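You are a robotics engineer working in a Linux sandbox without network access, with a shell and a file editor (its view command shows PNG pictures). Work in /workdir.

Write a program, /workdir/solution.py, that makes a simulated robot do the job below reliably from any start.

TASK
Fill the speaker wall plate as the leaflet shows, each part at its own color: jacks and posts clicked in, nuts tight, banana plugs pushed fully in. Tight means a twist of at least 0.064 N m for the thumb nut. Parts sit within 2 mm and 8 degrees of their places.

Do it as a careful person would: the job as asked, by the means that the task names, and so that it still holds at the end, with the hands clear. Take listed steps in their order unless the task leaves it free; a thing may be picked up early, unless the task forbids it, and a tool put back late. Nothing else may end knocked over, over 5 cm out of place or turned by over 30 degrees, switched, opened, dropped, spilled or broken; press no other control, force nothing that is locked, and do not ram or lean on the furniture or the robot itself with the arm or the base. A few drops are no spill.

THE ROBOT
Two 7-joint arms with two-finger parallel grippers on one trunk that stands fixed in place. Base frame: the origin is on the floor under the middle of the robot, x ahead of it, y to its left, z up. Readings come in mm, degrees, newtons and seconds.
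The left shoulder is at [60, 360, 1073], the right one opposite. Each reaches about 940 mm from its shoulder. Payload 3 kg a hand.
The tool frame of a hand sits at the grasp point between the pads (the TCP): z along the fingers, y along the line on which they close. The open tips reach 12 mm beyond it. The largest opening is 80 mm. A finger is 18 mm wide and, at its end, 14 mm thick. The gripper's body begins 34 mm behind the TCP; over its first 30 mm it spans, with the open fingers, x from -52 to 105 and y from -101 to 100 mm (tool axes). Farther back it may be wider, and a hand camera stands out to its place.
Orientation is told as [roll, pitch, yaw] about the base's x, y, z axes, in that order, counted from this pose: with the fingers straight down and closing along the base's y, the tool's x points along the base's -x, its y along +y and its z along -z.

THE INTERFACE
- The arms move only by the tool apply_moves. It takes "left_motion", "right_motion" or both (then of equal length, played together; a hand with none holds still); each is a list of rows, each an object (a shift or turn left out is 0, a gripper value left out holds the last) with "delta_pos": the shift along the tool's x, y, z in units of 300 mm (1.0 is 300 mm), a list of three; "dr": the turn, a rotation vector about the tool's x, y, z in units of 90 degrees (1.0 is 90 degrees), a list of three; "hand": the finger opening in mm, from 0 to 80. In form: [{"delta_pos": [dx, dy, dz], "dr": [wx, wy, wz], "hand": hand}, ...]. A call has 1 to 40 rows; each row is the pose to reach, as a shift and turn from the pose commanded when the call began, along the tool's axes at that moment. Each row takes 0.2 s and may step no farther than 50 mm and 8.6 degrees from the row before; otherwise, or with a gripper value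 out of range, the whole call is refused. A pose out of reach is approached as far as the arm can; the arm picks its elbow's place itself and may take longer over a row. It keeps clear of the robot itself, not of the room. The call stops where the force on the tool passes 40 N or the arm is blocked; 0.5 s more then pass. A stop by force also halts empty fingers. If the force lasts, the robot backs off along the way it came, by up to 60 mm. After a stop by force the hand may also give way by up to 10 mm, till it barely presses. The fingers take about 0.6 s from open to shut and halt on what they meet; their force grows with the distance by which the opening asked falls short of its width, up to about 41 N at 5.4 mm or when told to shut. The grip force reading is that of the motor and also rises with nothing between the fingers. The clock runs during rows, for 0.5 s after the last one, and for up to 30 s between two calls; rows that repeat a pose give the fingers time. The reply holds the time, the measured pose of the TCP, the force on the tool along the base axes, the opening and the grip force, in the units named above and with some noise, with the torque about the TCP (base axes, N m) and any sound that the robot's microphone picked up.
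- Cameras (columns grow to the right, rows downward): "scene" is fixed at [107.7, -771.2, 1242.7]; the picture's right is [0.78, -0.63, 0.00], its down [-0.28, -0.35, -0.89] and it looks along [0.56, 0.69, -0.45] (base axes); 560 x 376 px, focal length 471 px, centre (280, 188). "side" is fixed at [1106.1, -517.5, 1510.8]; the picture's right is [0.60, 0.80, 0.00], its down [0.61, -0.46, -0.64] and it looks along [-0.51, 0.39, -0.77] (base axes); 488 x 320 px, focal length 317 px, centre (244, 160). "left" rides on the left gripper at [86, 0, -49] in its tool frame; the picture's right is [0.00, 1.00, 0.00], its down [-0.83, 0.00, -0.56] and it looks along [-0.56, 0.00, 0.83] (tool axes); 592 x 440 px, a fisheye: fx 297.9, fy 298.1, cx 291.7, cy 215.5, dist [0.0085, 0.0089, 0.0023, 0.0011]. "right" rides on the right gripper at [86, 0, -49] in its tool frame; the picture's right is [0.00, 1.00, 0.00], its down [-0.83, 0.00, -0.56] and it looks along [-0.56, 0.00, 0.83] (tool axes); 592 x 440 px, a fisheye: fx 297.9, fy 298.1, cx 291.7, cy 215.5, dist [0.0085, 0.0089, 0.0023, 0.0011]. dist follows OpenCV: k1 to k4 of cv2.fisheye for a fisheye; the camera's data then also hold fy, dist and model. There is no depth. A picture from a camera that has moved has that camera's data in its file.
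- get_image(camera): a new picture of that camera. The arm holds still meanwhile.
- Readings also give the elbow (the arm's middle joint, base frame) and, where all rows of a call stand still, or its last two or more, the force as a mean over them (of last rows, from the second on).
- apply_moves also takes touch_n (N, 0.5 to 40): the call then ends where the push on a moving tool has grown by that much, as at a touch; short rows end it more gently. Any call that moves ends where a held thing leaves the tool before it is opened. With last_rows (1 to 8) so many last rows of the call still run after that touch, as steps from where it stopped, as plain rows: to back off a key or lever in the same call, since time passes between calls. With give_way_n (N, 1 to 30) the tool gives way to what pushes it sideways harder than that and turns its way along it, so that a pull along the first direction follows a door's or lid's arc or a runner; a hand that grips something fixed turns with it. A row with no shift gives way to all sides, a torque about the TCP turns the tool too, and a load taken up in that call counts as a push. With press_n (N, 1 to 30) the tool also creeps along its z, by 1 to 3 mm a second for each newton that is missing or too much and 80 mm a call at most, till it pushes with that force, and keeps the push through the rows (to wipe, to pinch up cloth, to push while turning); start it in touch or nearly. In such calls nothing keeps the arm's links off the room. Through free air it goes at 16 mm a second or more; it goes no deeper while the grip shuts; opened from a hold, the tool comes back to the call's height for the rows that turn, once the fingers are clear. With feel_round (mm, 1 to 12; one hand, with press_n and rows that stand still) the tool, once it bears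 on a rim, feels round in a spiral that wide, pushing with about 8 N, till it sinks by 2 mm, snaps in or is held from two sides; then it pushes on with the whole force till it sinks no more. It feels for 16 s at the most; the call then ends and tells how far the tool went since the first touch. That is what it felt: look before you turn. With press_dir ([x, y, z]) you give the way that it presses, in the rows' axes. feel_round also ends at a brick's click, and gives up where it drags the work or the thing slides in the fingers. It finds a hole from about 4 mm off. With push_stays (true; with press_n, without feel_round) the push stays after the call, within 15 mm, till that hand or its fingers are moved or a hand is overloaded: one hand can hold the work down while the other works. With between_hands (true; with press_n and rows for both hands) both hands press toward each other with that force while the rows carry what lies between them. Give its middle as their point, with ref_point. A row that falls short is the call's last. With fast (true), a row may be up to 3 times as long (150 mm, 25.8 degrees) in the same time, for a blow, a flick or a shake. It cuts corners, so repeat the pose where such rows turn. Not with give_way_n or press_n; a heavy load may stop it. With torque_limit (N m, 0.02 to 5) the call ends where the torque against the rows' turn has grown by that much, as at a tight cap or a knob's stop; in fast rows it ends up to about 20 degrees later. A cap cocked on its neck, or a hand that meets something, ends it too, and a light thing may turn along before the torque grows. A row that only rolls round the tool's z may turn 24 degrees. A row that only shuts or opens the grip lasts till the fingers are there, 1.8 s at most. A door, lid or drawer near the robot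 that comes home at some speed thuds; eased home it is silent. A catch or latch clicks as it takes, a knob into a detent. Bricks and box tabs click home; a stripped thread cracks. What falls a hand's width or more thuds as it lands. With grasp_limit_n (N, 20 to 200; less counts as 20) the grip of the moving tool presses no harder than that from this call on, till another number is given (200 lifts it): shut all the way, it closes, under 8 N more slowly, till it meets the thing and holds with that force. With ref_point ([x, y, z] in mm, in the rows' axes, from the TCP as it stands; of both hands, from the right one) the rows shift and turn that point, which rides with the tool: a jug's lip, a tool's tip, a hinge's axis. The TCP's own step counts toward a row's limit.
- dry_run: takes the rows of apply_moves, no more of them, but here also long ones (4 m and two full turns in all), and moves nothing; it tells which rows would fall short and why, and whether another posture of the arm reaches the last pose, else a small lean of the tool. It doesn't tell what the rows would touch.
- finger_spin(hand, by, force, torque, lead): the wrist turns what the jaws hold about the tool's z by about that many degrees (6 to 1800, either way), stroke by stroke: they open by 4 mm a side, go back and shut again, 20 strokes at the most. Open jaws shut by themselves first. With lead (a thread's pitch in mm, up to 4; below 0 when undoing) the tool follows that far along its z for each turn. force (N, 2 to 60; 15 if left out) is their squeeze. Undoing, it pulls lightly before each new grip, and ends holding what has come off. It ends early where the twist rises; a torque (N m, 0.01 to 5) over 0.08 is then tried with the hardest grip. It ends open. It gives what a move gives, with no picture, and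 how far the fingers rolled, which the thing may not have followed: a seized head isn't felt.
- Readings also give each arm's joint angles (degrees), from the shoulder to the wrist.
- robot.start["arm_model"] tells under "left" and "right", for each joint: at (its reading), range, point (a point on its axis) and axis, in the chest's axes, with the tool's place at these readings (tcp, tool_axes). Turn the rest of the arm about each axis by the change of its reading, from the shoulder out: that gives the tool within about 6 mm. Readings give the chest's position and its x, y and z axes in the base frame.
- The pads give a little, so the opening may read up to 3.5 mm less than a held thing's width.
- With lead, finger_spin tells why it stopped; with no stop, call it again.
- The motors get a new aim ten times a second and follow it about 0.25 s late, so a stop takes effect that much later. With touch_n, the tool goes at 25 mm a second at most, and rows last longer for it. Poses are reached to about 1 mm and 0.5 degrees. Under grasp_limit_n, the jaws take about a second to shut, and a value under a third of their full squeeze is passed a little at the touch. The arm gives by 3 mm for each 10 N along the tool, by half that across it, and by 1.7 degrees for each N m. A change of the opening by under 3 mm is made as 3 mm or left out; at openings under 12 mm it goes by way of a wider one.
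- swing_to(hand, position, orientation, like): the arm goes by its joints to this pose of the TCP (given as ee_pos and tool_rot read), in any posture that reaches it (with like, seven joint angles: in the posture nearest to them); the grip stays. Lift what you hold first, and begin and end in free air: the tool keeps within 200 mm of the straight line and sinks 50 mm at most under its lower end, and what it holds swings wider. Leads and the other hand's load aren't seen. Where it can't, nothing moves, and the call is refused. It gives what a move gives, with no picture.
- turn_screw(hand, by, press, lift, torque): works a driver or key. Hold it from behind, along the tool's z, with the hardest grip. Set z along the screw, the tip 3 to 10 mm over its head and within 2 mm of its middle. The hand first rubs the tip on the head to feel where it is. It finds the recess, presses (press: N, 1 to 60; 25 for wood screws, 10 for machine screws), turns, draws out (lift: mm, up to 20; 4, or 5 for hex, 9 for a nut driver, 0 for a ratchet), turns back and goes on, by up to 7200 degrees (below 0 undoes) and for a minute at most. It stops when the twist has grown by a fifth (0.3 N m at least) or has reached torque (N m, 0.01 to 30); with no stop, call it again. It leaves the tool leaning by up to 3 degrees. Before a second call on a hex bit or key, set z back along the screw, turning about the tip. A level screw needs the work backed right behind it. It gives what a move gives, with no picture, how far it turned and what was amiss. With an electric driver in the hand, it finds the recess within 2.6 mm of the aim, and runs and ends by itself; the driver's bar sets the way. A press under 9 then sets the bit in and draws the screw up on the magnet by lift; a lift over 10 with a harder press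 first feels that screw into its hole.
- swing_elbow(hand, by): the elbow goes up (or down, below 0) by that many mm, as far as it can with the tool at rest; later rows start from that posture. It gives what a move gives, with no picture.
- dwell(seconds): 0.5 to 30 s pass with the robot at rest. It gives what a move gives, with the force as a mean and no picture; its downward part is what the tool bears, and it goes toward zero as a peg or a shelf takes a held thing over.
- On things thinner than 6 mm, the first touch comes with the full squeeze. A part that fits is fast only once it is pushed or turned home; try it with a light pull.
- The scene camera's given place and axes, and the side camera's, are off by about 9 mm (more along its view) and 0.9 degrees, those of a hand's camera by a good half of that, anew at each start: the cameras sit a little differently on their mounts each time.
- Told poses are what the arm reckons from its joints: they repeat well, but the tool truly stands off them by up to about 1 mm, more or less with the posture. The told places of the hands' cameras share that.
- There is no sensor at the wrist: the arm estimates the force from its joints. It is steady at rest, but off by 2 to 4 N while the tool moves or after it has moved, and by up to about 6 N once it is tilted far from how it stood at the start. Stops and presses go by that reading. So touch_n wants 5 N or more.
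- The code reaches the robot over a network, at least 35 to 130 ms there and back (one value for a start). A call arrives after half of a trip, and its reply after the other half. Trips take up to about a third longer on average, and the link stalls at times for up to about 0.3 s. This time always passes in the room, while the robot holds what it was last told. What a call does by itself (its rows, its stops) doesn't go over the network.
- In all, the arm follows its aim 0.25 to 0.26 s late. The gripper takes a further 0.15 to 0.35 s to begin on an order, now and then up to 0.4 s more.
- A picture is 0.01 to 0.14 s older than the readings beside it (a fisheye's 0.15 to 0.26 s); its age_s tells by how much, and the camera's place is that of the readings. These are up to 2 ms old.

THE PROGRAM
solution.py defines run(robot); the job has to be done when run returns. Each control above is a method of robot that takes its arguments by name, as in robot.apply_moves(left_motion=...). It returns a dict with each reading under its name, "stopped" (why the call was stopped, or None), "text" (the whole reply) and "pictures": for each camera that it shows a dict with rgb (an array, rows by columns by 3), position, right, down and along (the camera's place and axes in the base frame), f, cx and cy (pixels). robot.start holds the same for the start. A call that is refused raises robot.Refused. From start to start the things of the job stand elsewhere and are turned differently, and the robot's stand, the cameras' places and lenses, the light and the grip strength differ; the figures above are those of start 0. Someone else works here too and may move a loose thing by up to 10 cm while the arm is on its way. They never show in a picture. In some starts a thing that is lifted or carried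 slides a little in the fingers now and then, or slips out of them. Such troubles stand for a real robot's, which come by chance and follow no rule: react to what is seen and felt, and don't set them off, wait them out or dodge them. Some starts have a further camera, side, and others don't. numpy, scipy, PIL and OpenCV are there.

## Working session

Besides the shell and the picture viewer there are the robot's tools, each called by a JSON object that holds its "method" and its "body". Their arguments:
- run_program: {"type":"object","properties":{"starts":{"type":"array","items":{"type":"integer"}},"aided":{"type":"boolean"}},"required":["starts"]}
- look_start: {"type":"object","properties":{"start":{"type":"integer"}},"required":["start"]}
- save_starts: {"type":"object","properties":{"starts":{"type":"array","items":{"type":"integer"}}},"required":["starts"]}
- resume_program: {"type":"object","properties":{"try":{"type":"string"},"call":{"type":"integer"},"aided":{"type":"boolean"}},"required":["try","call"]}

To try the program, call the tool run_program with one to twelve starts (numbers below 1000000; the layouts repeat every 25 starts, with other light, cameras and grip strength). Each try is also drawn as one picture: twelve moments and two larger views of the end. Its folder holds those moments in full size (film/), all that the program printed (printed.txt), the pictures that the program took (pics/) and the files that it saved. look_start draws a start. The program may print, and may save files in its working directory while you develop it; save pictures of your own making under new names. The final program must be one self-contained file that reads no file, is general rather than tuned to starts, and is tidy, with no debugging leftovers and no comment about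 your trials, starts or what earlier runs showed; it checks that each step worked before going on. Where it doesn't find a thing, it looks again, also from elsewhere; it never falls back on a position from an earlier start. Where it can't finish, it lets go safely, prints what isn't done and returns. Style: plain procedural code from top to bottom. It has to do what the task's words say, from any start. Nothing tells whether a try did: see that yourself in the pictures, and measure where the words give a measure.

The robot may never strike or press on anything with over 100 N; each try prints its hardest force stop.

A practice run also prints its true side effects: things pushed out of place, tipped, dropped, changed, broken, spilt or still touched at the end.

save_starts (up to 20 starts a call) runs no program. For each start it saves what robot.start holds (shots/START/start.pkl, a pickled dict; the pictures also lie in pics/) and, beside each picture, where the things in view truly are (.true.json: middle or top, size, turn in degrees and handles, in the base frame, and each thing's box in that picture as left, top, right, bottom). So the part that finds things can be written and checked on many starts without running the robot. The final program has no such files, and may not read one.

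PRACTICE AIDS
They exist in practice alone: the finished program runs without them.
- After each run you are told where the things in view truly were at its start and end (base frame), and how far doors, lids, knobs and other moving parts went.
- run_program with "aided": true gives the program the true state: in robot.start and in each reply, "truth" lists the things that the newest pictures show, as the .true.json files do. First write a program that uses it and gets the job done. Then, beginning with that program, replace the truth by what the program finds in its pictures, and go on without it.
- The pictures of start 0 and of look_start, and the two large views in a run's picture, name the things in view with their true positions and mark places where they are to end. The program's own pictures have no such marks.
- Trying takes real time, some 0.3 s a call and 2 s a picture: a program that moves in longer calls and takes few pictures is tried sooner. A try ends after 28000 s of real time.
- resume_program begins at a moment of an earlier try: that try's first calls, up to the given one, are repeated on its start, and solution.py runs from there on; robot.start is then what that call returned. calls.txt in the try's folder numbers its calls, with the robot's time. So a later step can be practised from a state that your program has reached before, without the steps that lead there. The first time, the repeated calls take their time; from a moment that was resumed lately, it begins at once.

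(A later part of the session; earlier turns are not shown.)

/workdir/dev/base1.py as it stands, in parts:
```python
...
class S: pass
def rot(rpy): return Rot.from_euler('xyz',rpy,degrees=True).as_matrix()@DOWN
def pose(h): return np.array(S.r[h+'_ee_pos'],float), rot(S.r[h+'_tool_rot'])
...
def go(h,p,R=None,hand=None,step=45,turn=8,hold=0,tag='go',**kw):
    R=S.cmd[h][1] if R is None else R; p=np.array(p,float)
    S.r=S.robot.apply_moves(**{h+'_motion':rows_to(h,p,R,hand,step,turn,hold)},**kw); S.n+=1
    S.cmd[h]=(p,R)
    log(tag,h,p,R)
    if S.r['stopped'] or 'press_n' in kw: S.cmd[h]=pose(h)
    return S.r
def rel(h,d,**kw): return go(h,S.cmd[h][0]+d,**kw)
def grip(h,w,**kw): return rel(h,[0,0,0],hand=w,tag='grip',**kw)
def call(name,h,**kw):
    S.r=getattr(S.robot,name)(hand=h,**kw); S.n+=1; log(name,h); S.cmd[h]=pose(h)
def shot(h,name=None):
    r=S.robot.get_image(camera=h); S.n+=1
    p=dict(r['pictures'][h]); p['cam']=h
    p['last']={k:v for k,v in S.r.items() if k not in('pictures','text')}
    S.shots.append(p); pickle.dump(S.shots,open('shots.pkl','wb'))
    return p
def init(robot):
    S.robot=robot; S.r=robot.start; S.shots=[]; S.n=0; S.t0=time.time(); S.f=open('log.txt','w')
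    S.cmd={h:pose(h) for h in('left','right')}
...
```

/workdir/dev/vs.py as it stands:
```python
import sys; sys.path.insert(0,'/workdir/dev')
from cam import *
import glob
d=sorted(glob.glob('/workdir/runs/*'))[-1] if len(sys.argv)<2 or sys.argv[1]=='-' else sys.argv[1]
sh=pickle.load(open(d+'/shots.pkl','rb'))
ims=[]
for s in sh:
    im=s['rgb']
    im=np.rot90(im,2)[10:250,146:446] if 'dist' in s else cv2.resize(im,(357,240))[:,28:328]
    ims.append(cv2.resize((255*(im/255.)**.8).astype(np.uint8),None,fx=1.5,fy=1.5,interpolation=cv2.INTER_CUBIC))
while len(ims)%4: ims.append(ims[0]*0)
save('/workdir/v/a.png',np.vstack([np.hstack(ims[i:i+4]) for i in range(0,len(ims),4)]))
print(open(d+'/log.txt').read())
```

```bash
cd /workdir; python3 dev/vs.py
```

```text
1 go l [399.3 300.6 949.5] err [-0.7  0.6 -0.5] [-0.1 -0.2 -0. ] F [3.6, 0.4, 1.6] Tz 0.18 o 80.0 0.0 t 1.6 rt 2 
2 go r [327.  -96.2 829.5] err [ 0.  -0.2 -0.5] [-0.1  0.1 -0.1] F [0.0, 1.0, 0.1] Tz 0.03 o 33.8 0.1 t 4.0 rt 5 
3 go r [327.  -96.5 758.7] err [ 0.  -0.5 -0.8] [0.  0.1 0. ] F [-0.5, 0.1, 1.2] Tz 0.06 o 33.8 0.1 t 5.7 rt 7 
4  fine r [327.4 -96.  759.7] err [0.4 0.  0.2] [0.  0.1 0. ] F [-1.2, -0.1, 0.2] Tz 0.09 o 33.8 0.0 t 6.5 rt 8 
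5  fine r [327.4 -96.1 759.8] err [ 0.4 -0.1  0.3] [0.  0.1 0. ] F [-0.9, 0.3, 0.0] Tz 0.1 o 33.8 0.0 t 7.4 rt 9 
6  fine r [326.  -95.4 760. ] err [-1.   0.6  0.5] [-0.2 -0.4 -0. ] F [-1.0, 0.6, 0.3] Tz 0.09 o 33.8 0.0 t 8.2 rt 11 
7 grip r [326.2 -95.8 759.4] err [ 0.2 -0.4 -0.6] [-0.2 -0.4 -0. ] F [-1.5, 0.6, 0.2] Tz 0.09 o 20.9 20.4 t 9.8 rt 13 
8 go r [326.1 -95.2 829.6] err [ 0.1  0.2 -0.4] [-0.2 -0.4 -0.1] F [-0.8, 0.3, -2.0] Tz 0.02 o 20.9 20.1 t 10.9 rt 15 
9 go r [ 510.2 -142.8  814.7] err [ 0.2 -0.8  0.2] [-0.2 -0.4 -0.1] F [-1.3, 1.3, -0.1] Tz 0.16 o 20.9 20.1 t 12.8 rt 20 
10 go r [ 510.2 -142.1  807.6] err [ 0.2 -0.1  0.1] [-0.2 -0.4 -0. ] F [-0.4, 0.4, 0.7] Tz 0.11 o 20.9 20.2 t 13.8 rt 23 
11 touch r [ 510.2 -142.2  804. ] err [ 0.2 -0.2 11.5] [-0.2 -0.4 -0. ] F [-0.2, -0.1, 1.8] Tz 0.13 o 20.9 20.3 t 15.3 rt 26 ["stopped in row 4 (right hand): the force on the tool changed by as much as was asked; the commanded pose now lies on the row's line, as far along as the tool got"]
12 grip r [ 510.2 -142.2  804. ] err [0. 0. 0.] [0. 0. 0.] F [-0.5, 0.0, 1.8] Tz 0.13 o 29.9 0.1 t 16.5 rt 28 
13 go r [ 510.  -142.2  844.1] err [-0.2  0.   0.1] [ 0.   0.  -0.1] F [-0.9, -0.2, -0.6] Tz 0.09 o 29.9 0.1 t 17.6 rt 30 
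14 go r [ 400.2 -250.9  899.7] err [ 0.2 -0.9 -0.3] [ 0.3 -0.1  0. ] F [0.6, 1.4, 0.8] Tz 0.02 o 23.9 0.0 t 19.0 rt 32 
15 go l [397.7  45.  778.6] err [-0.5 -0.2  0.1] [ 0.  -0.1 -0. ] F [0.7, 0.0, -0.1] Tz 0.11 o 12.0 0.1 t 21.2 rt 34 
16  fine l [398.6  46.1 778.3] err [ 0.4  0.9 -0.2] [ 0.  -0.1 -0. ] F [1.4, -0.3, -0.3] Tz 0.04 o 12.0 0.1 t 22.1 rt 35 
17  fine l [397.8  44.4 778.4] err [-0.4 -0.8 -0.1] [ 0.  -0.1 -0. ] F [0.9, 1.3, 0.3] Tz 0.07 o 12.0 0.0 t 22.9 rt 37 
18  fine l [398.2  45.7 778.5] err [-0.   0.5  0. ] [ 0.  -0.1 -0. ] F [1.7, -0.4, -0.4] Tz 0.13 o 12.0 0.1 t 23.8 rt 38 
19 go l [398.7  45.5 762. ] err [0.5 0.3 7.5] [ 0.1 -0.1  0. ] F [2.1, 0.2, 2.6] Tz 0.13 o 12.1 0.1 t 25.5 rt 40 ["stopped in row 5 (left hand): the force on the tool changed by as much as was asked; the commanded pose now lies on the row's line, as far along as the tool got"]
20 grip l [398.7  45.5 762. ] err [0. 0. 0.] [0. 0. 0.] F [2.1, -0.1, 1.1] Tz 0.13 o 0.0 25.1 t 26.7 rt 41 
21 go l [398.5  45.4 831.4] err [-0.2 -0.1 -0.6] [-0.1  0.2  0. ] F [1.8, -1.0, 0.0] Tz 0.02 o 0.0 25.3 t 28.0 rt 43 
23 go l [380.  -19.9 900.2] err [0.  0.1 0.2] [-0.4  0.1 -0.1] F [-0.5, -0.6, 0.4] Tz -0.08 o 0.0 25.5 t 32.1 rt 49 
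24 go r [379.6 -62.  933.7] err [-0.4 -0.3  0.5] [ 0.2 -0.1  0.1] F [-0.9, -0.2, 0.6] Tz 0.0 o 23.9 0.0 t 35.5 rt 52 
25  fine r [379.5 -61.9 932.8] err [-0.5 -0.2 -0.4] [ 0.2  0.  -0. ] F [-0.6, -0.2, 1.3] Tz 0.08 o 23.9 0.0 t 36.4 rt 53 
26  fine r [380.9 -61.2 933.1] err [ 0.9  0.5 -0.1] [-0.3  0.2  0. ] F [-0.7, 0.1, 0.5] Tz -0.08 o 23.9 0.0 t 37.2 rt 54 
27  fine r [380.  -62.6 933.6] err [ 0.  -0.9  0.4] [0.2 0.  0.1] F [-0.3, 0.3, 0.1] Tz -0.02 o 23.9 0.0 t 38.1 rt 55 
29 go r [380.  -47.4 920.2] err [0.  0.9 0.4] [ 0.2  0.  -0. ] F [-0.9, -0.5, 1.9] Tz 0.05 o 23.9 0.0 t 39.8 rt 59 
32 grip r [379.9 -47.4 920.2] err [-0.1  0.9  0.4] [ 0.2  0.  -0. ] F [-0.9, -0.4, 2.0] Tz 0.05 o 0.0 25.5 t 41.4 rt 64 
33 grip l [380.2 -20.  900.4] err [ 0.2 -0.1  0.2] [-0.3  0.2 -0.1] F [0.2, -1.5, 0.0] Tz -0.17 o 15.9 0.1 t 42.6 rt 66 
34 go l [379.8   8.1 871.9] err [-0.2 -0.2  0.2] [-0.4  0.1 -0. ] F [0.4, -1.2, 0.8] Tz -0.18 o 15.9 0.0 t 43.7 rt 67 
37 go l [391.6 171.4 914.8] err [  -8.4 -128.6  -35.2] [-16.  -15.6 -37.4] F [1.2, -0.4, 0.3] Tz -0.07 o 15.9 0.0 t 46.6 rt 74 ['left hand out of reach, approached as far as the arm can: row 8 (row 8: joint 7 at its end (1 is at the shoulder); short by 17.0 mm and 6.0 degrees)']
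38 go r [ 509.3 -141.6  850.1] err [-0.7  0.4  0.6] [-0.1 -0.3 -0.2] F [-1.4, 1.0, -0.3] Tz 0.04 o 0.0 25.5 t 50.1 rt 79 
40 go r [ 509.5 -141.7  839.5] err [-0.5  0.3  0. ] [-0.1 -0.4 -0.1] F [-2.1, 0.1, 1.0] Tz 0.21 o 0.0 26.3 t 51.3 rt 82 
41  fine r [ 510.  -141.9  839.3] err [ 0.   0.1 -0.2] [ 0.1  0.2 -0.1] F [-2.2, 0.0, 0.3] Tz 0.25 o 0.0 25.7 t 52.1 rt 83 
42 touch r [ 510.1 -141.3  805.4] err [0.1 0.7 0.9] [ 0.1  0.1 -0.2] F [-0.5, 0.8, 1.3] Tz 0.15 o 0.0 25.7 t 56.3 rt 88 
44 press r [ 510.1 -141.2  805.3] err [0.1 0.8 0.8] [ 0.1 -0.  -0.2] F [-6.6, -0.9, 25.0] Tz 0.14 o 0.0 26.1 t 59.1 rt 95 
45 grip r [ 510.1 -141.2  805.3] err [0. 0. 0.] [ 0.   0.1 -0. ] F [-0.9, 0.7, 0.9] Tz 0.15 o 26.0 0.2 t 61.0 rt 98 
46 go r [ 509.7 -142.1  800.8] err [-0.4 -0.9 -9.5] [0.  0.1 0.1] F [-1.3, 1.2, 2.0] Tz 0.09 o 26.0 0.0 t 62.0 rt 100 
47 go r [ 509.8 -142.6  835.5] err [-0.3 -1.4 -9.8] [ 0.   0.1 -0. ] F [-0.3, 0.0, -1.0] Tz 0.1 o 26.0 0.0 t 63.1 rt 101 
49 go r [ 451.8 -372.   841. ] err [ 0.8 -1.  -9. ] [ 0.2  0.1 -0.1] F [-1.2, 2.5, 0.5] Tz 0.14 o 30.0 0.1 t 65.0 rt 104 
50 go r [ 450.6 -371.4  765.4] err [-0.4 -0.4 -9.6] [0.1 0.2 0.4] F [-1.2, 1.5, 1.3] Tz 0.16 o 30.0 0.0 t 66.1 rt 106 
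51  fine r [ 451.7 -371.2  775.2] err [ 0.7 -0.2  0.2] [ 0.1  0.2 -0.1] F [-0.6, 0.6, 0.2] Tz 0.19 o 30.0 0.0 t 66.9 rt 107 
52  fine r [ 451.8 -371.1  775.3] err [ 0.8 -0.1  0.3] [ 0.1  0.1 -0.1] F [-0.7, 0.9, 0.3] Tz 0.2 o 30.0 0.0 t 67.8 rt 108 
53  fine r [ 450.3 -371.6  775.3] err [-0.7 -0.6  0.3] [-0.1 -0.4 -0.1] F [0.0, 1.2, 1.3] Tz 0.05 o 30.0 0.2 t 68.6 rt 109 
54 go r [ 450.9 -370.7  757.8] err [-0.1  0.3 -0.2] [-0.1 -0.3 -0.1] F [0.4, 1.1, 2.9] Tz 0.09 o 30.0 0.0 t 70.0 rt 111 
55 grip r [ 450.8 -370.7  757.8] err [-0.2  0.3 -0.2] [-0.1 -0.3 -0.1] F [0.4, 1.0, 3.1] Tz 0.09 o 17.5 18.9 t 71.5 rt 113 
56 go r [ 450.8 -370.1  847.3] err [-0.2  0.9 -0.7] [-0.1 -0.3 -0.2] F [-0.4, 1.4, -0.8] Tz 0.19 o 17.5 18.3 t 72.6 rt 115 
57 go r [ 509.8 -140.8  847.7] err [-0.2  1.2 -1.8] [-0.3 -0.2  0.2] F [-1.3, 0.3, 1.0] Tz 0.11 o 17.5 18.6 t 74.8 rt 119 
59 go r [ 509.9 -141.2  836. ] err [-0.1  0.8 -1.5] [-0.3 -0.2  0.2] F [-1.1, 1.7, 1.8] Tz 0.16 o 17.5 18.0 t 75.8 rt 122 
60  fine r [ 510.  -141.9  837.5] err [0.  0.1 0. ] [-0.2  0.3 -0.3] F [-1.7, 1.5, 0.5] Tz 0.13 o 17.5 18.8 t 76.6 rt 123 
61 touch r [ 510.1 -142.   814.3] err [ 0.1  0.  -0.2] [-0.2  0.3 -0.3] F [-1.1, 0.9, 1.1] Tz 0.03 o 17.5 17.7 t 79.7 rt 128 
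63 finger_spin r [ 510.5 -141.8  815.2]  F [-0.5, -0.6, 0.6] Tz 0.02 o 28.4 0.0 t 141.1 rt 218 ['fingers rolled: 1010.0', 'strokes: 7']
65 finger_spin r [ 510.  -142.6  815.5]  F [-1.3, 0.5, 0.4] Tz 0.09 o 28.4 0.0 t 201.1 rt 308 ['fingers rolled: 900.0', 'strokes: 6']
66 go r [ 509.9 -142.7  845. ] err [-0.1 -0.1 -0.5] [ 0.1 -0.   0. ] F [0.1, -0.4, -0.2] Tz 0.08 o 28.4 0.0 t 202.2 rt 310 
```

View /workdir/v/a.png

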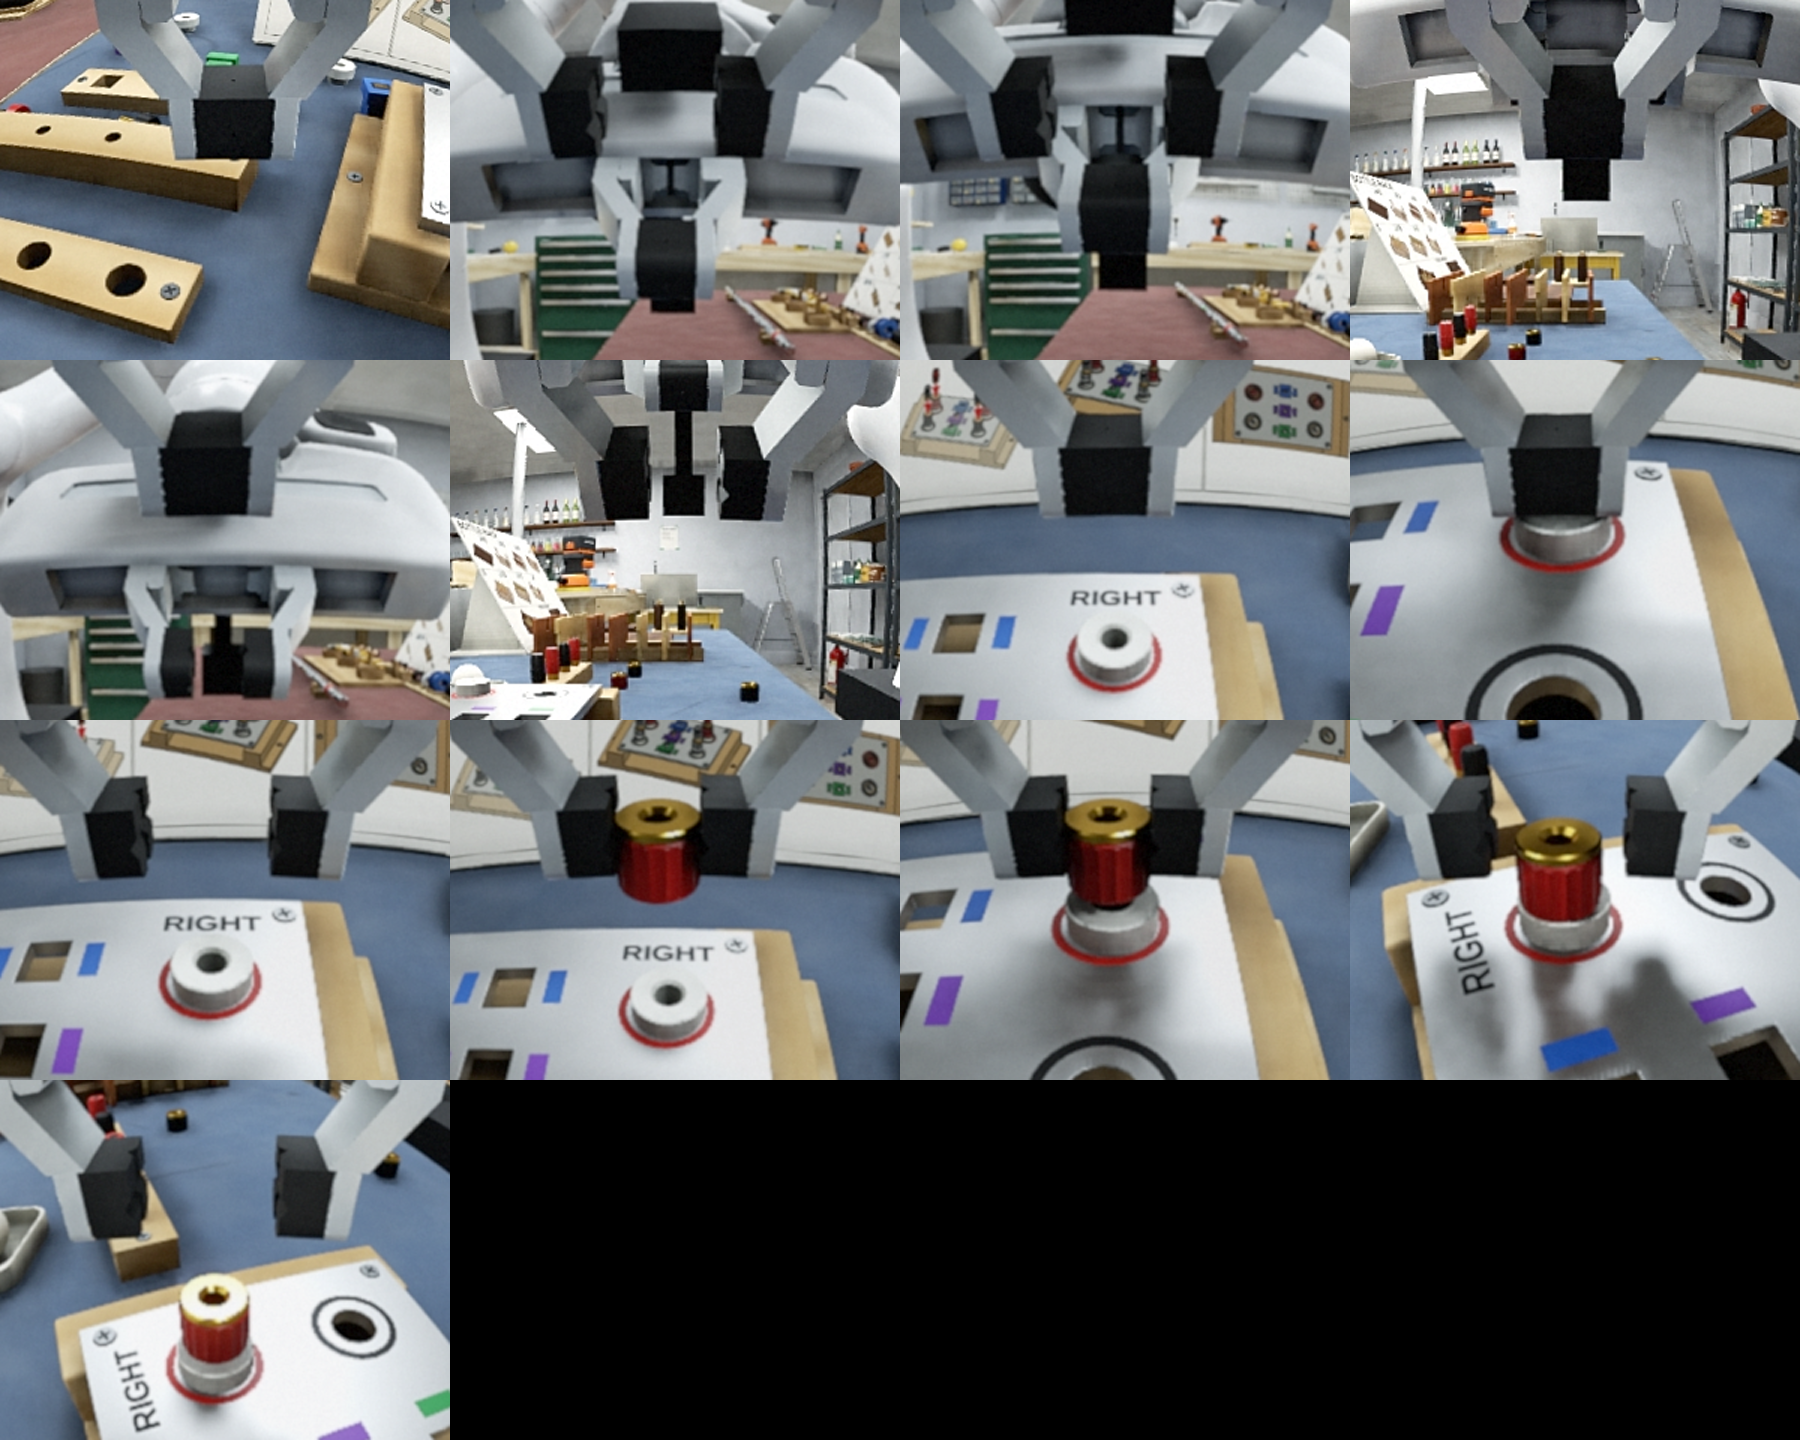

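```bash
cd /workdir; cat > dev/e5.py <<'EOF'
def sync(h): S.cmd[h]=pose(h)[0],S.cmd[h][1]
def run(robot):
    init(robot); L,R='left','right'; D=rot([0,0,0])
    go(L,[400,350,1000],D)
    H=np.array([686+24,-190-52,784.5])
    B=np.array([567,-68,740.])
    go(R,B+[0,0,90],D,hand=34); go(R,B+[0,0,19.5],step=20,hold=1); grip(R,0,grasp_limit_n=20)
    rel(R,[0,0,70]); go(R,H+[0,0,30],hold=1)
    go(R,H+[1.5,1,21],hold=1); rel(R,[0,0,0],hold=2,press_n=8,feel_round=3,tag='feel'); grip(R,30); rel(R,[0,0,40],hold=1); S.cmd[R]=pose(R)[0],D; shot(R)
    P=np.array([675,37,740.])
    go(R,P+[0,0,100],D,hand=20); go(R,P+[0,0,43],step=20,hold=1); grip(R,0,grasp_limit_n=200); rel(R,[0,0,30],step=15); rel(R,[0,0,40]); go(R,H+[0,0,65],hold=1); shot(R)
    go(R,H+[1.2,-1,53],hold=1); rel(R,[0,0,0],hold=2,press_n=20,feel_round=3,tag='feel'); shot(R)
    grip(R,26); rel(R,[0,0,40],hold=1); S.cmd[R]=pose(R)[0],D; shot(R)
    N=np.array([512,-320,740.])
    go(R,N+[0,0,110],D,hand=30); go(R,N+[0,0,18],step=20,hold=1); grip(R,0,grasp_limit_n=20); rel(R,[0,0,90]); go(R,H+[0,0,65],hold=1); shot(R)
    go(R,H+[0,0,53]); go(R,H+[0,0,30],step=2,touch_n=6,tag='touch'); shot(R)
    call('finger_spin',R,by=720,force=15,torque=.08,lead=1.0); shot(R)
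    if 'twist' not in S.r['text']: call('finger_spin',R,by=720,force=15,torque=.08,lead=1.0)
    rel(R,[0,0,30],hold=1); shot(R)
    go(R,[600,-250,880],D,hold=1)
    for d in [[0,.3,0]]*5+[[0,-.3,0]]*6+[[.3,0,0]]*5+[[-.3,0,0]]*6: rel(R,d)
EOF
cat dev/base1.py dev/e5.py > solution.py
```

```text
(no output)
```

{"method": "run_program", "body": {"starts": [22]}}

```text
start 22: the program ran to its end; ended at 188 s after 61 calls; force stops 0; side effects: none; picture: runs/008_start22/film.png
truly, at the start (base frame, mm): insulating bushing middle [567.0, -68.0, 747.0], turned -163.0 degrees; banana plug middle [710.0, -463.0, 767.0], turned -90.0 degrees; insulating bushing middle [564.0, 4.0, 747.0], turned 175.0 degrees; banana plug middle [710.0, -371.0, 767.0], turned -90.0 degrees; insulating bushing middle [508.0, 40.0, 747.0], turned 159.0 degrees; banana plug middle [710.0, -509.0, 767.0], turned -90.0 degrees; insulating bushing middle [816.0, 40.0, 747.0], turned -178.0 degrees; banana plug middle [710.0, -417.0, 767.0], turned -90.0 degrees; binding post middle [675.0, 37.0, 762.0], turned -90.0 degrees; thumb nut middle [512.0, -320.0, 748.0], turned 2.0 degrees; binding post middle [675.0, 129.0, 762.0], turned -90.0 degrees; thumb nut middle [594.0, -532.0, 748.0], turned -78.0 degrees; binding post middle [715.0, -21.0, 749.0], turned -123.0 degrees; thumb nut middle [516.0, -240.0, 748.0], turned -178.0 degrees; binding post middle [675.0, 83.0, 762.0], turned -90.0 degrees; thumb nut middle [558.0, -376.0, 748.0], turned 110.0 degrees
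truly, at the end (base frame, mm): insulating bushing middle [710.0, -243.0, 786.0], turned 30.0 degrees; banana plug middle [710.0, -463.0, 767.0], turned -90.0 degrees; insulating bushing middle [564.0, 4.0, 747.0], turned 175.0 degrees; banana plug middle [710.0, -371.0, 767.0], turned -90.0 degrees; insulating bushing middle [508.0, 40.0, 747.0], turned 159.0 degrees; banana plug middle [710.0, -509.0, 767.0], turned -90.0 degrees; insulating bushing middle [816.0, 40.0, 747.0], turned -178.0 degrees; banana plug middle [710.0, -417.0, 767.0], turned -90.0 degrees; binding post middle [710.0, -243.0, 793.0], turned 54.0 degrees; thumb nut middle [710.0, -243.0, 814.0], turned -1.0 degrees; binding post middle [675.0, 129.0, 762.0], turned -90.0 degrees; thumb nut middle [594.0, -532.0, 748.0], turned -78.0 degrees; binding post middle [715.0, -21.0, 749.0], turned -123.0 degrees; thumb nut middle [516.0, -240.0, 748.0], turned -178.0 degrees; binding post middle [675.0, 83.0, 762.0], turned -90.0 degrees; thumb nut middle [558.0, -376.0, 748.0], turned 110.0 degrees
```

```bash
cd /workdir; python3 dev/vs.py | sed -e 's/the commanded pose now lies.*//'
```

```text
1 go l [399.3 350.3 999.8] err [-0.7  0.3 -0.2] [-0.1 -0.1  0.1] F [-0.6, 1.7, 0.1] Tz -0.16 o 80.0 0.0 t 1.9 rt 2 
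2 go r [567.6 -68.3 830.1] err [ 0.6 -0.3  0.1] [ 0.  -0.1  0.1] F [1.3, 1.0, -0.8] Tz -0.06 o 33.8 0.1 t 4.7 rt 5 
3 go r [566.9 -68.  759.4] err [-0.1  0.  -0.1] [ 0.  -0.1  0.1] F [0.1, 0.6, -0.5] Tz -0.08 o 33.8 0.2 t 6.2 rt 7 
4 grip r [567.4 -68.3 759.4] err [ 0.4 -0.3 -0.1] [ 0.  -0.1  0.1] F [0.7, 1.2, 0.1] Tz -0.07 o 21.2 18.6 t 8.5 rt 12 
5 go r [566.8 -68.3 829.7] err [-0.2 -0.3  0.2] [0.  0.  0.1] F [1.1, 0.6, 0.0] Tz 0.04 o 21.2 18.6 t 9.5 rt 14 
6 go r [ 710.2 -242.6  814.6] err [ 0.2 -0.6  0.1] [ 0.  -0.1  0.1] F [-0.5, -0.1, -1.1] Tz -0.01 o 21.2 17.8 t 11.6 rt 18 
7 go r [ 711.2 -241.1  805.8] err [-0.3 -0.1  0.3] [ 0.  -0.1  0.1] F [1.2, 0.1, 0.4] Tz 0.04 o 21.2 18.4 t 12.5 rt 21 
8 feel r [ 707.4 -242.6  797.9] err [-4.1 -1.6 -7.6] [ 0.1 -0.5 -0.3] F [0.4, -0.3, 1.6] Tz -0.04 o 21.0 18.9 t 28.2 rt 59 ['the right tool went since the first touch: [-4.1, -1.6, -6.6]', 'stopped in row 3 (right hand): it sank and bears again, or is held from two sides; the commanded pose is now the measured one']
9 grip r [ 707.4 -242.5  797.8] err [ 0.   0.1 -0.1] [0. 0. 0.] F [-0.1, -0.3, 0.7] Tz -0.04 o 29.8 0.0 t 29.4 rt 61 
10 go r [ 707.4 -243.2  837.9] err [ 0.  -0.6  0. ] [-0.   0.  -0.1] F [0.3, 0.1, -0.5] Tz 0.03 o 29.8 0.1 t 30.3 rt 62 
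12 go r [677.3  37.1 839.9] err [ 2.3  0.1 -0.1] [-0.  -0.5 -0.5] F [0.1, 0.2, -0.5] Tz 0.05 o 19.9 0.0 t 32.3 rt 67 
13 go r [677.3  37.5 782.7] err [ 2.3  0.5 -0.3] [ 0.2 -0.5 -0.4] F [-0.4, 0.9, 0.5] Tz 0.05 o 19.9 0.0 t 33.7 rt 69 
14 grip r [677.4  37.3 784. ] err [2.4 0.3 1. ] [ 0.2 -0.5 -0.4] F [1.3, -0.5, 2.3] Tz 0.01 o 8.2 38.8 t 34.8 rt 72 
15 go r [676.7  37.2 812.6] err [ 1.7  0.2 -0.4] [ 0.2 -0.4 -0.4] F [1.4, -0.7, -0.7] Tz 0.03 o 8.2 38.6 t 35.8 rt 75 
16 go r [676.7  37.6 851.9] err [ 1.7  0.6 -1.1] [ 0.2 -0.4 -0.4] F [1.1, 1.0, -0.6] Tz 0.01 o 8.2 39.0 t 36.5 rt 77 
17 go r [ 709.7 -242.4  849.2] err [-0.3 -0.4 -0.3] [ 0.2 -0.5 -0.4] F [-0.3, 1.4, -0.4] Tz 0.02 o 8.2 39.0 t 38.6 rt 83 
19 go r [ 711.  -242.5  837.5] err [-0.2  0.5  0. ] [ 0.2 -0.5 -0.4] F [0.5, -0.2, -0.1] Tz 0.01 o 8.2 38.9 t 39.6 rt 88 
20 feel r [ 711.5 -240.4  814.7] err [  0.3   2.6 -22.8] [-1.3 -0.3 -0.2] F [1.1, -0.2, 2.2] Tz -0.07 o 8.2 39.0 t 51.6 rt 137 ['the right tool went since the first touch: [-0.2, 2.4, -0.4]', 'stopped in row 3 (right hand): it sank and bears again, or is held from two sides; the commanded pose is now the measured one']
22 grip r [ 712.  -240.4  813.2] err [ 0.5  0.  -1.5] [0. 0. 0.] F [0.2, 0.5, -0.8] Tz -0.01 o 26.2 0.1 t 52.8 rt 142 
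23 go r [ 712.2 -240.5  853.9] err [ 0.7 -0.1 -0.8] [ 0.1 -0.  -0.1] F [0.0, 0.0, 0.3] Tz 0.05 o 26.2 0.1 t 53.8 rt 144 
25 go r [ 512.5 -318.8  851.5] err [0.5 1.2 1.5] [-1.2 -0.3 -0.3] F [-0.3, 0.8, -0.7] Tz 0.05 o 30.2 0.0 t 56.1 rt 148 
26 go r [ 512.5 -320.8  759. ] err [ 0.5 -0.8  1. ] [-1.2 -0.3 -0.2] F [0.3, 0.4, -1.2] Tz -0.06 o 30.2 0.1 t 58.6 rt 152 
27 grip r [ 512.2 -321.1  759. ] err [ 0.2 -1.1  1. ] [-1.2 -0.3 -0.2] F [-0.4, 0.0, -0.6] Tz -0.06 o 17.0 19.2 t 60.2 rt 155 
28 go r [ 511.5 -319.4  848.9] err [-0.5  0.6  0.9] [-1.2 -0.3 -0.3] F [0.6, 1.1, -2.4] Tz 0.08 o 17.0 19.2 t 61.1 rt 158 
29 go r [ 710.1 -242.1  849.8] err [ 0.1 -0.1  0.3] [-1.3 -0.3 -0.2] F [1.1, 1.3, -0.9] Tz -0.02 o 17.0 18.8 t 62.9 rt 163 
31 go r [ 710.3 -242.3  838.4] err [ 0.3 -0.3  0.9] [-1.3 -0.3 -0.2] F [-0.7, 0.1, 0.0] Tz -0.01 o 17.0 19.1 t 63.7 rt 166 
32 touch r [ 710.8 -242.1  833.8] err [ 0.8 -0.1 19.3] [-1.3 -0.3 -0.2] F [0.7, -0.2, -0.1] Tz 0.01 o 17.0 19.3 t 65.3 rt 171 ["stopped in row 5 (right hand): the force on the tool changed by as much as was asked; 
34 finger_spin r [ 709.8 -243.   832.9]  F [0.6, 0.8, -0.3] Tz -0.05 o 27.7 0.1 t 120.1 rt 267 ['fingers rolled: 720.0', 'strokes: 6']
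36 finger_spin r [ 708.9 -242.8  833.3]  F [0.7, 0.0, 0.5] Tz -0.04 o 27.7 0.1 t 169.8 rt 366 ['fingers rolled: 720.0', 'strokes: 6']
37 go r [ 709.  -242.9  863. ] err [ 0.1 -0.1 -0.3] [0. 0. 0.] F [2.1, 0.7, -1.5] Tz 0.09 o 27.7 0.0 t 170.7 rt 367 
39 go r [ 599.4 -250.   879.6] err [-0.6  0.  -0.4] [ 0.1 -0.1  0.2] F [1.2, 0.9, -0.3] Tz 0.06 o 27.7 0.0 t 172.1 rt 371 
40 go r [ 599.6 -249.8  879.5] err [-0.4 -0.1 -0.5] [0.  0.  0.2] F [1.1, 1.0, -0.2] Tz 0.07 o 27.7 0.1 t 172.9 rt 372 
41 go r [ 599.6 -249.8  879.5] err [-0.4 -0.4 -0.5] [0.  0.  0.2] F [1.1, 0.8, -0.1] Tz 0.06 o 27.7 0.1 t 173.6 rt 373 
42 go r [ 600.2 -248.9  879.5] err [ 0.2  0.2 -0.5] [0.  0.  0.2] F [1.3, 1.7, -0.3] Tz 0.04 o 27.7 0.1 t 174.3 rt 374 
43 go r [ 600.1 -249.   879.5] err [ 0.1 -0.2 -0.5] [0.  0.  0.2] F [1.3, 1.3, -0.5] Tz 0.04 o 27.7 0.3 t 175.1 rt 375 
44 go r [ 600.2 -248.9  879.5] err [ 0.2 -0.4 -0.5] [0.  0.  0.2] F [1.4, 1.4, -0.5] Tz 0.03 o 27.7 0.0 t 175.8 rt 375 
45 go r [ 600.1 -248.9  879.5] err [ 0.1 -0.1 -0.5] [0.  0.  0.2] F [1.1, 1.4, -0.3] Tz 0.04 o 27.7 0.1 t 176.6 rt 376 
46 go r [ 600.1 -248.9  879.5] err [ 0.1  0.2 -0.5] [0.  0.  0.2] F [1.2, 1.5, -0.5] Tz 0.04 o 27.7 0.1 t 177.3 rt 377 
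47 go r [ 600.1 -249.   879.5] err [ 0.1  0.4 -0.5] [0.  0.  0.2] F [1.3, 1.6, -0.3] Tz 0.04 o 27.7 0.1 t 178.1 rt 378 
48 go r [ 599.6 -249.9  879.5] err [-0.4 -0.2 -0.5] [0.  0.  0.2] F [-0.1, 1.0, -0.8] Tz 0.01 o 27.7 0.1 t 178.8 rt 379 
49 go r [ 599.7 -249.9  879.5] err [-0.3  0.1 -0.5] [0.  0.  0.2] F [-0.1, 0.9, -0.9] Tz 0.01 o 27.7 0.1 t 179.6 rt 380 
50 go r [ 599.6 -249.9  879.5] err [-0.4  0.4 -0.5] [0.  0.  0.2] F [-0.1, 0.8, -0.9] Tz 0.01 o 27.7 0.2 t 180.3 rt 381 
51 go r [ 600.7 -250.5  879.7] err [ 0.4 -0.2 -0.3] [0.  0.  0.2] F [0.0, 0.4, 0.6] Tz -0.02 o 27.7 0.1 t 181.0 rt 382 
52 go r [ 600.6 -250.4  879.7] err [ 0.  -0.1 -0.3] [0.  0.  0.2] F [-0.3, 0.5, 0.6] Tz -0.02 o 27.7 0.2 t 181.8 rt 383 
53 go r [ 600.6 -250.4  879.7] err [-0.3 -0.1 -0.3] [0.  0.  0.2] F [-0.4, 0.6, 0.5] Tz -0.03 o 27.7 0.1 t 182.5 rt 383 
54 go r [ 600.6 -250.4  879.7] err [-0.6 -0.1 -0.3] [0.  0.  0.2] F [-0.5, 0.5, 0.6] Tz -0.03 o 27.7 0.0 t 183.3 rt 385 
55 go r [ 601.7 -249.8  879.4] err [ 0.2  0.5 -0.6] [0.  0.  0.2] F [1.0, 0.1, 0.1] Tz -0.05 o 27.7 0.0 t 184.0 rt 385 
56 go r [ 601.7 -249.8  879.5] err [ 0.5  0.5 -0.5] [0.  0.  0.2] F [0.9, 0.0, 0.3] Tz -0.05 o 27.7 0.1 t 184.8 rt 386 
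57 go r [ 600.9 -250.2  879.6] err [ 0.   0.1 -0.4] [0.  0.  0.2] F [0.8, 0.2, -0.5] Tz -0.07 o 27.7 0.0 t 185.5 rt 387 
58 go r [ 600.9 -250.2  879.5] err [ 0.3  0.1 -0.5] [0.  0.  0.2] F [0.8, 0.1, -0.3] Tz -0.06 o 27.7 0.0 t 186.2 rt 388 
59 go r [ 600.9 -250.2  879.6] err [ 0.6  0.1 -0.4] [0.  0.  0.2] F [0.9, 0.2, -0.5] Tz -0.06 o 27.7 0.0 t 187.0 rt 389 
60 go r [ 600.3 -249.6  879.5] err [ 0.3  0.7 -0.5] [0.  0.  0.2] F [1.1, 0.5, -0.6] Tz -0.02 o 27.7 0.0 t 187.7 rt 390 
61 go r [ 599.7 -250.7  879.4] err [ 0.  -0.4 -0.6] [0.  0.  0.2] F [1.0, 0.8, -1.3] Tz 0.0 o 27.7 0.1 t 188.5 rt 390 
```

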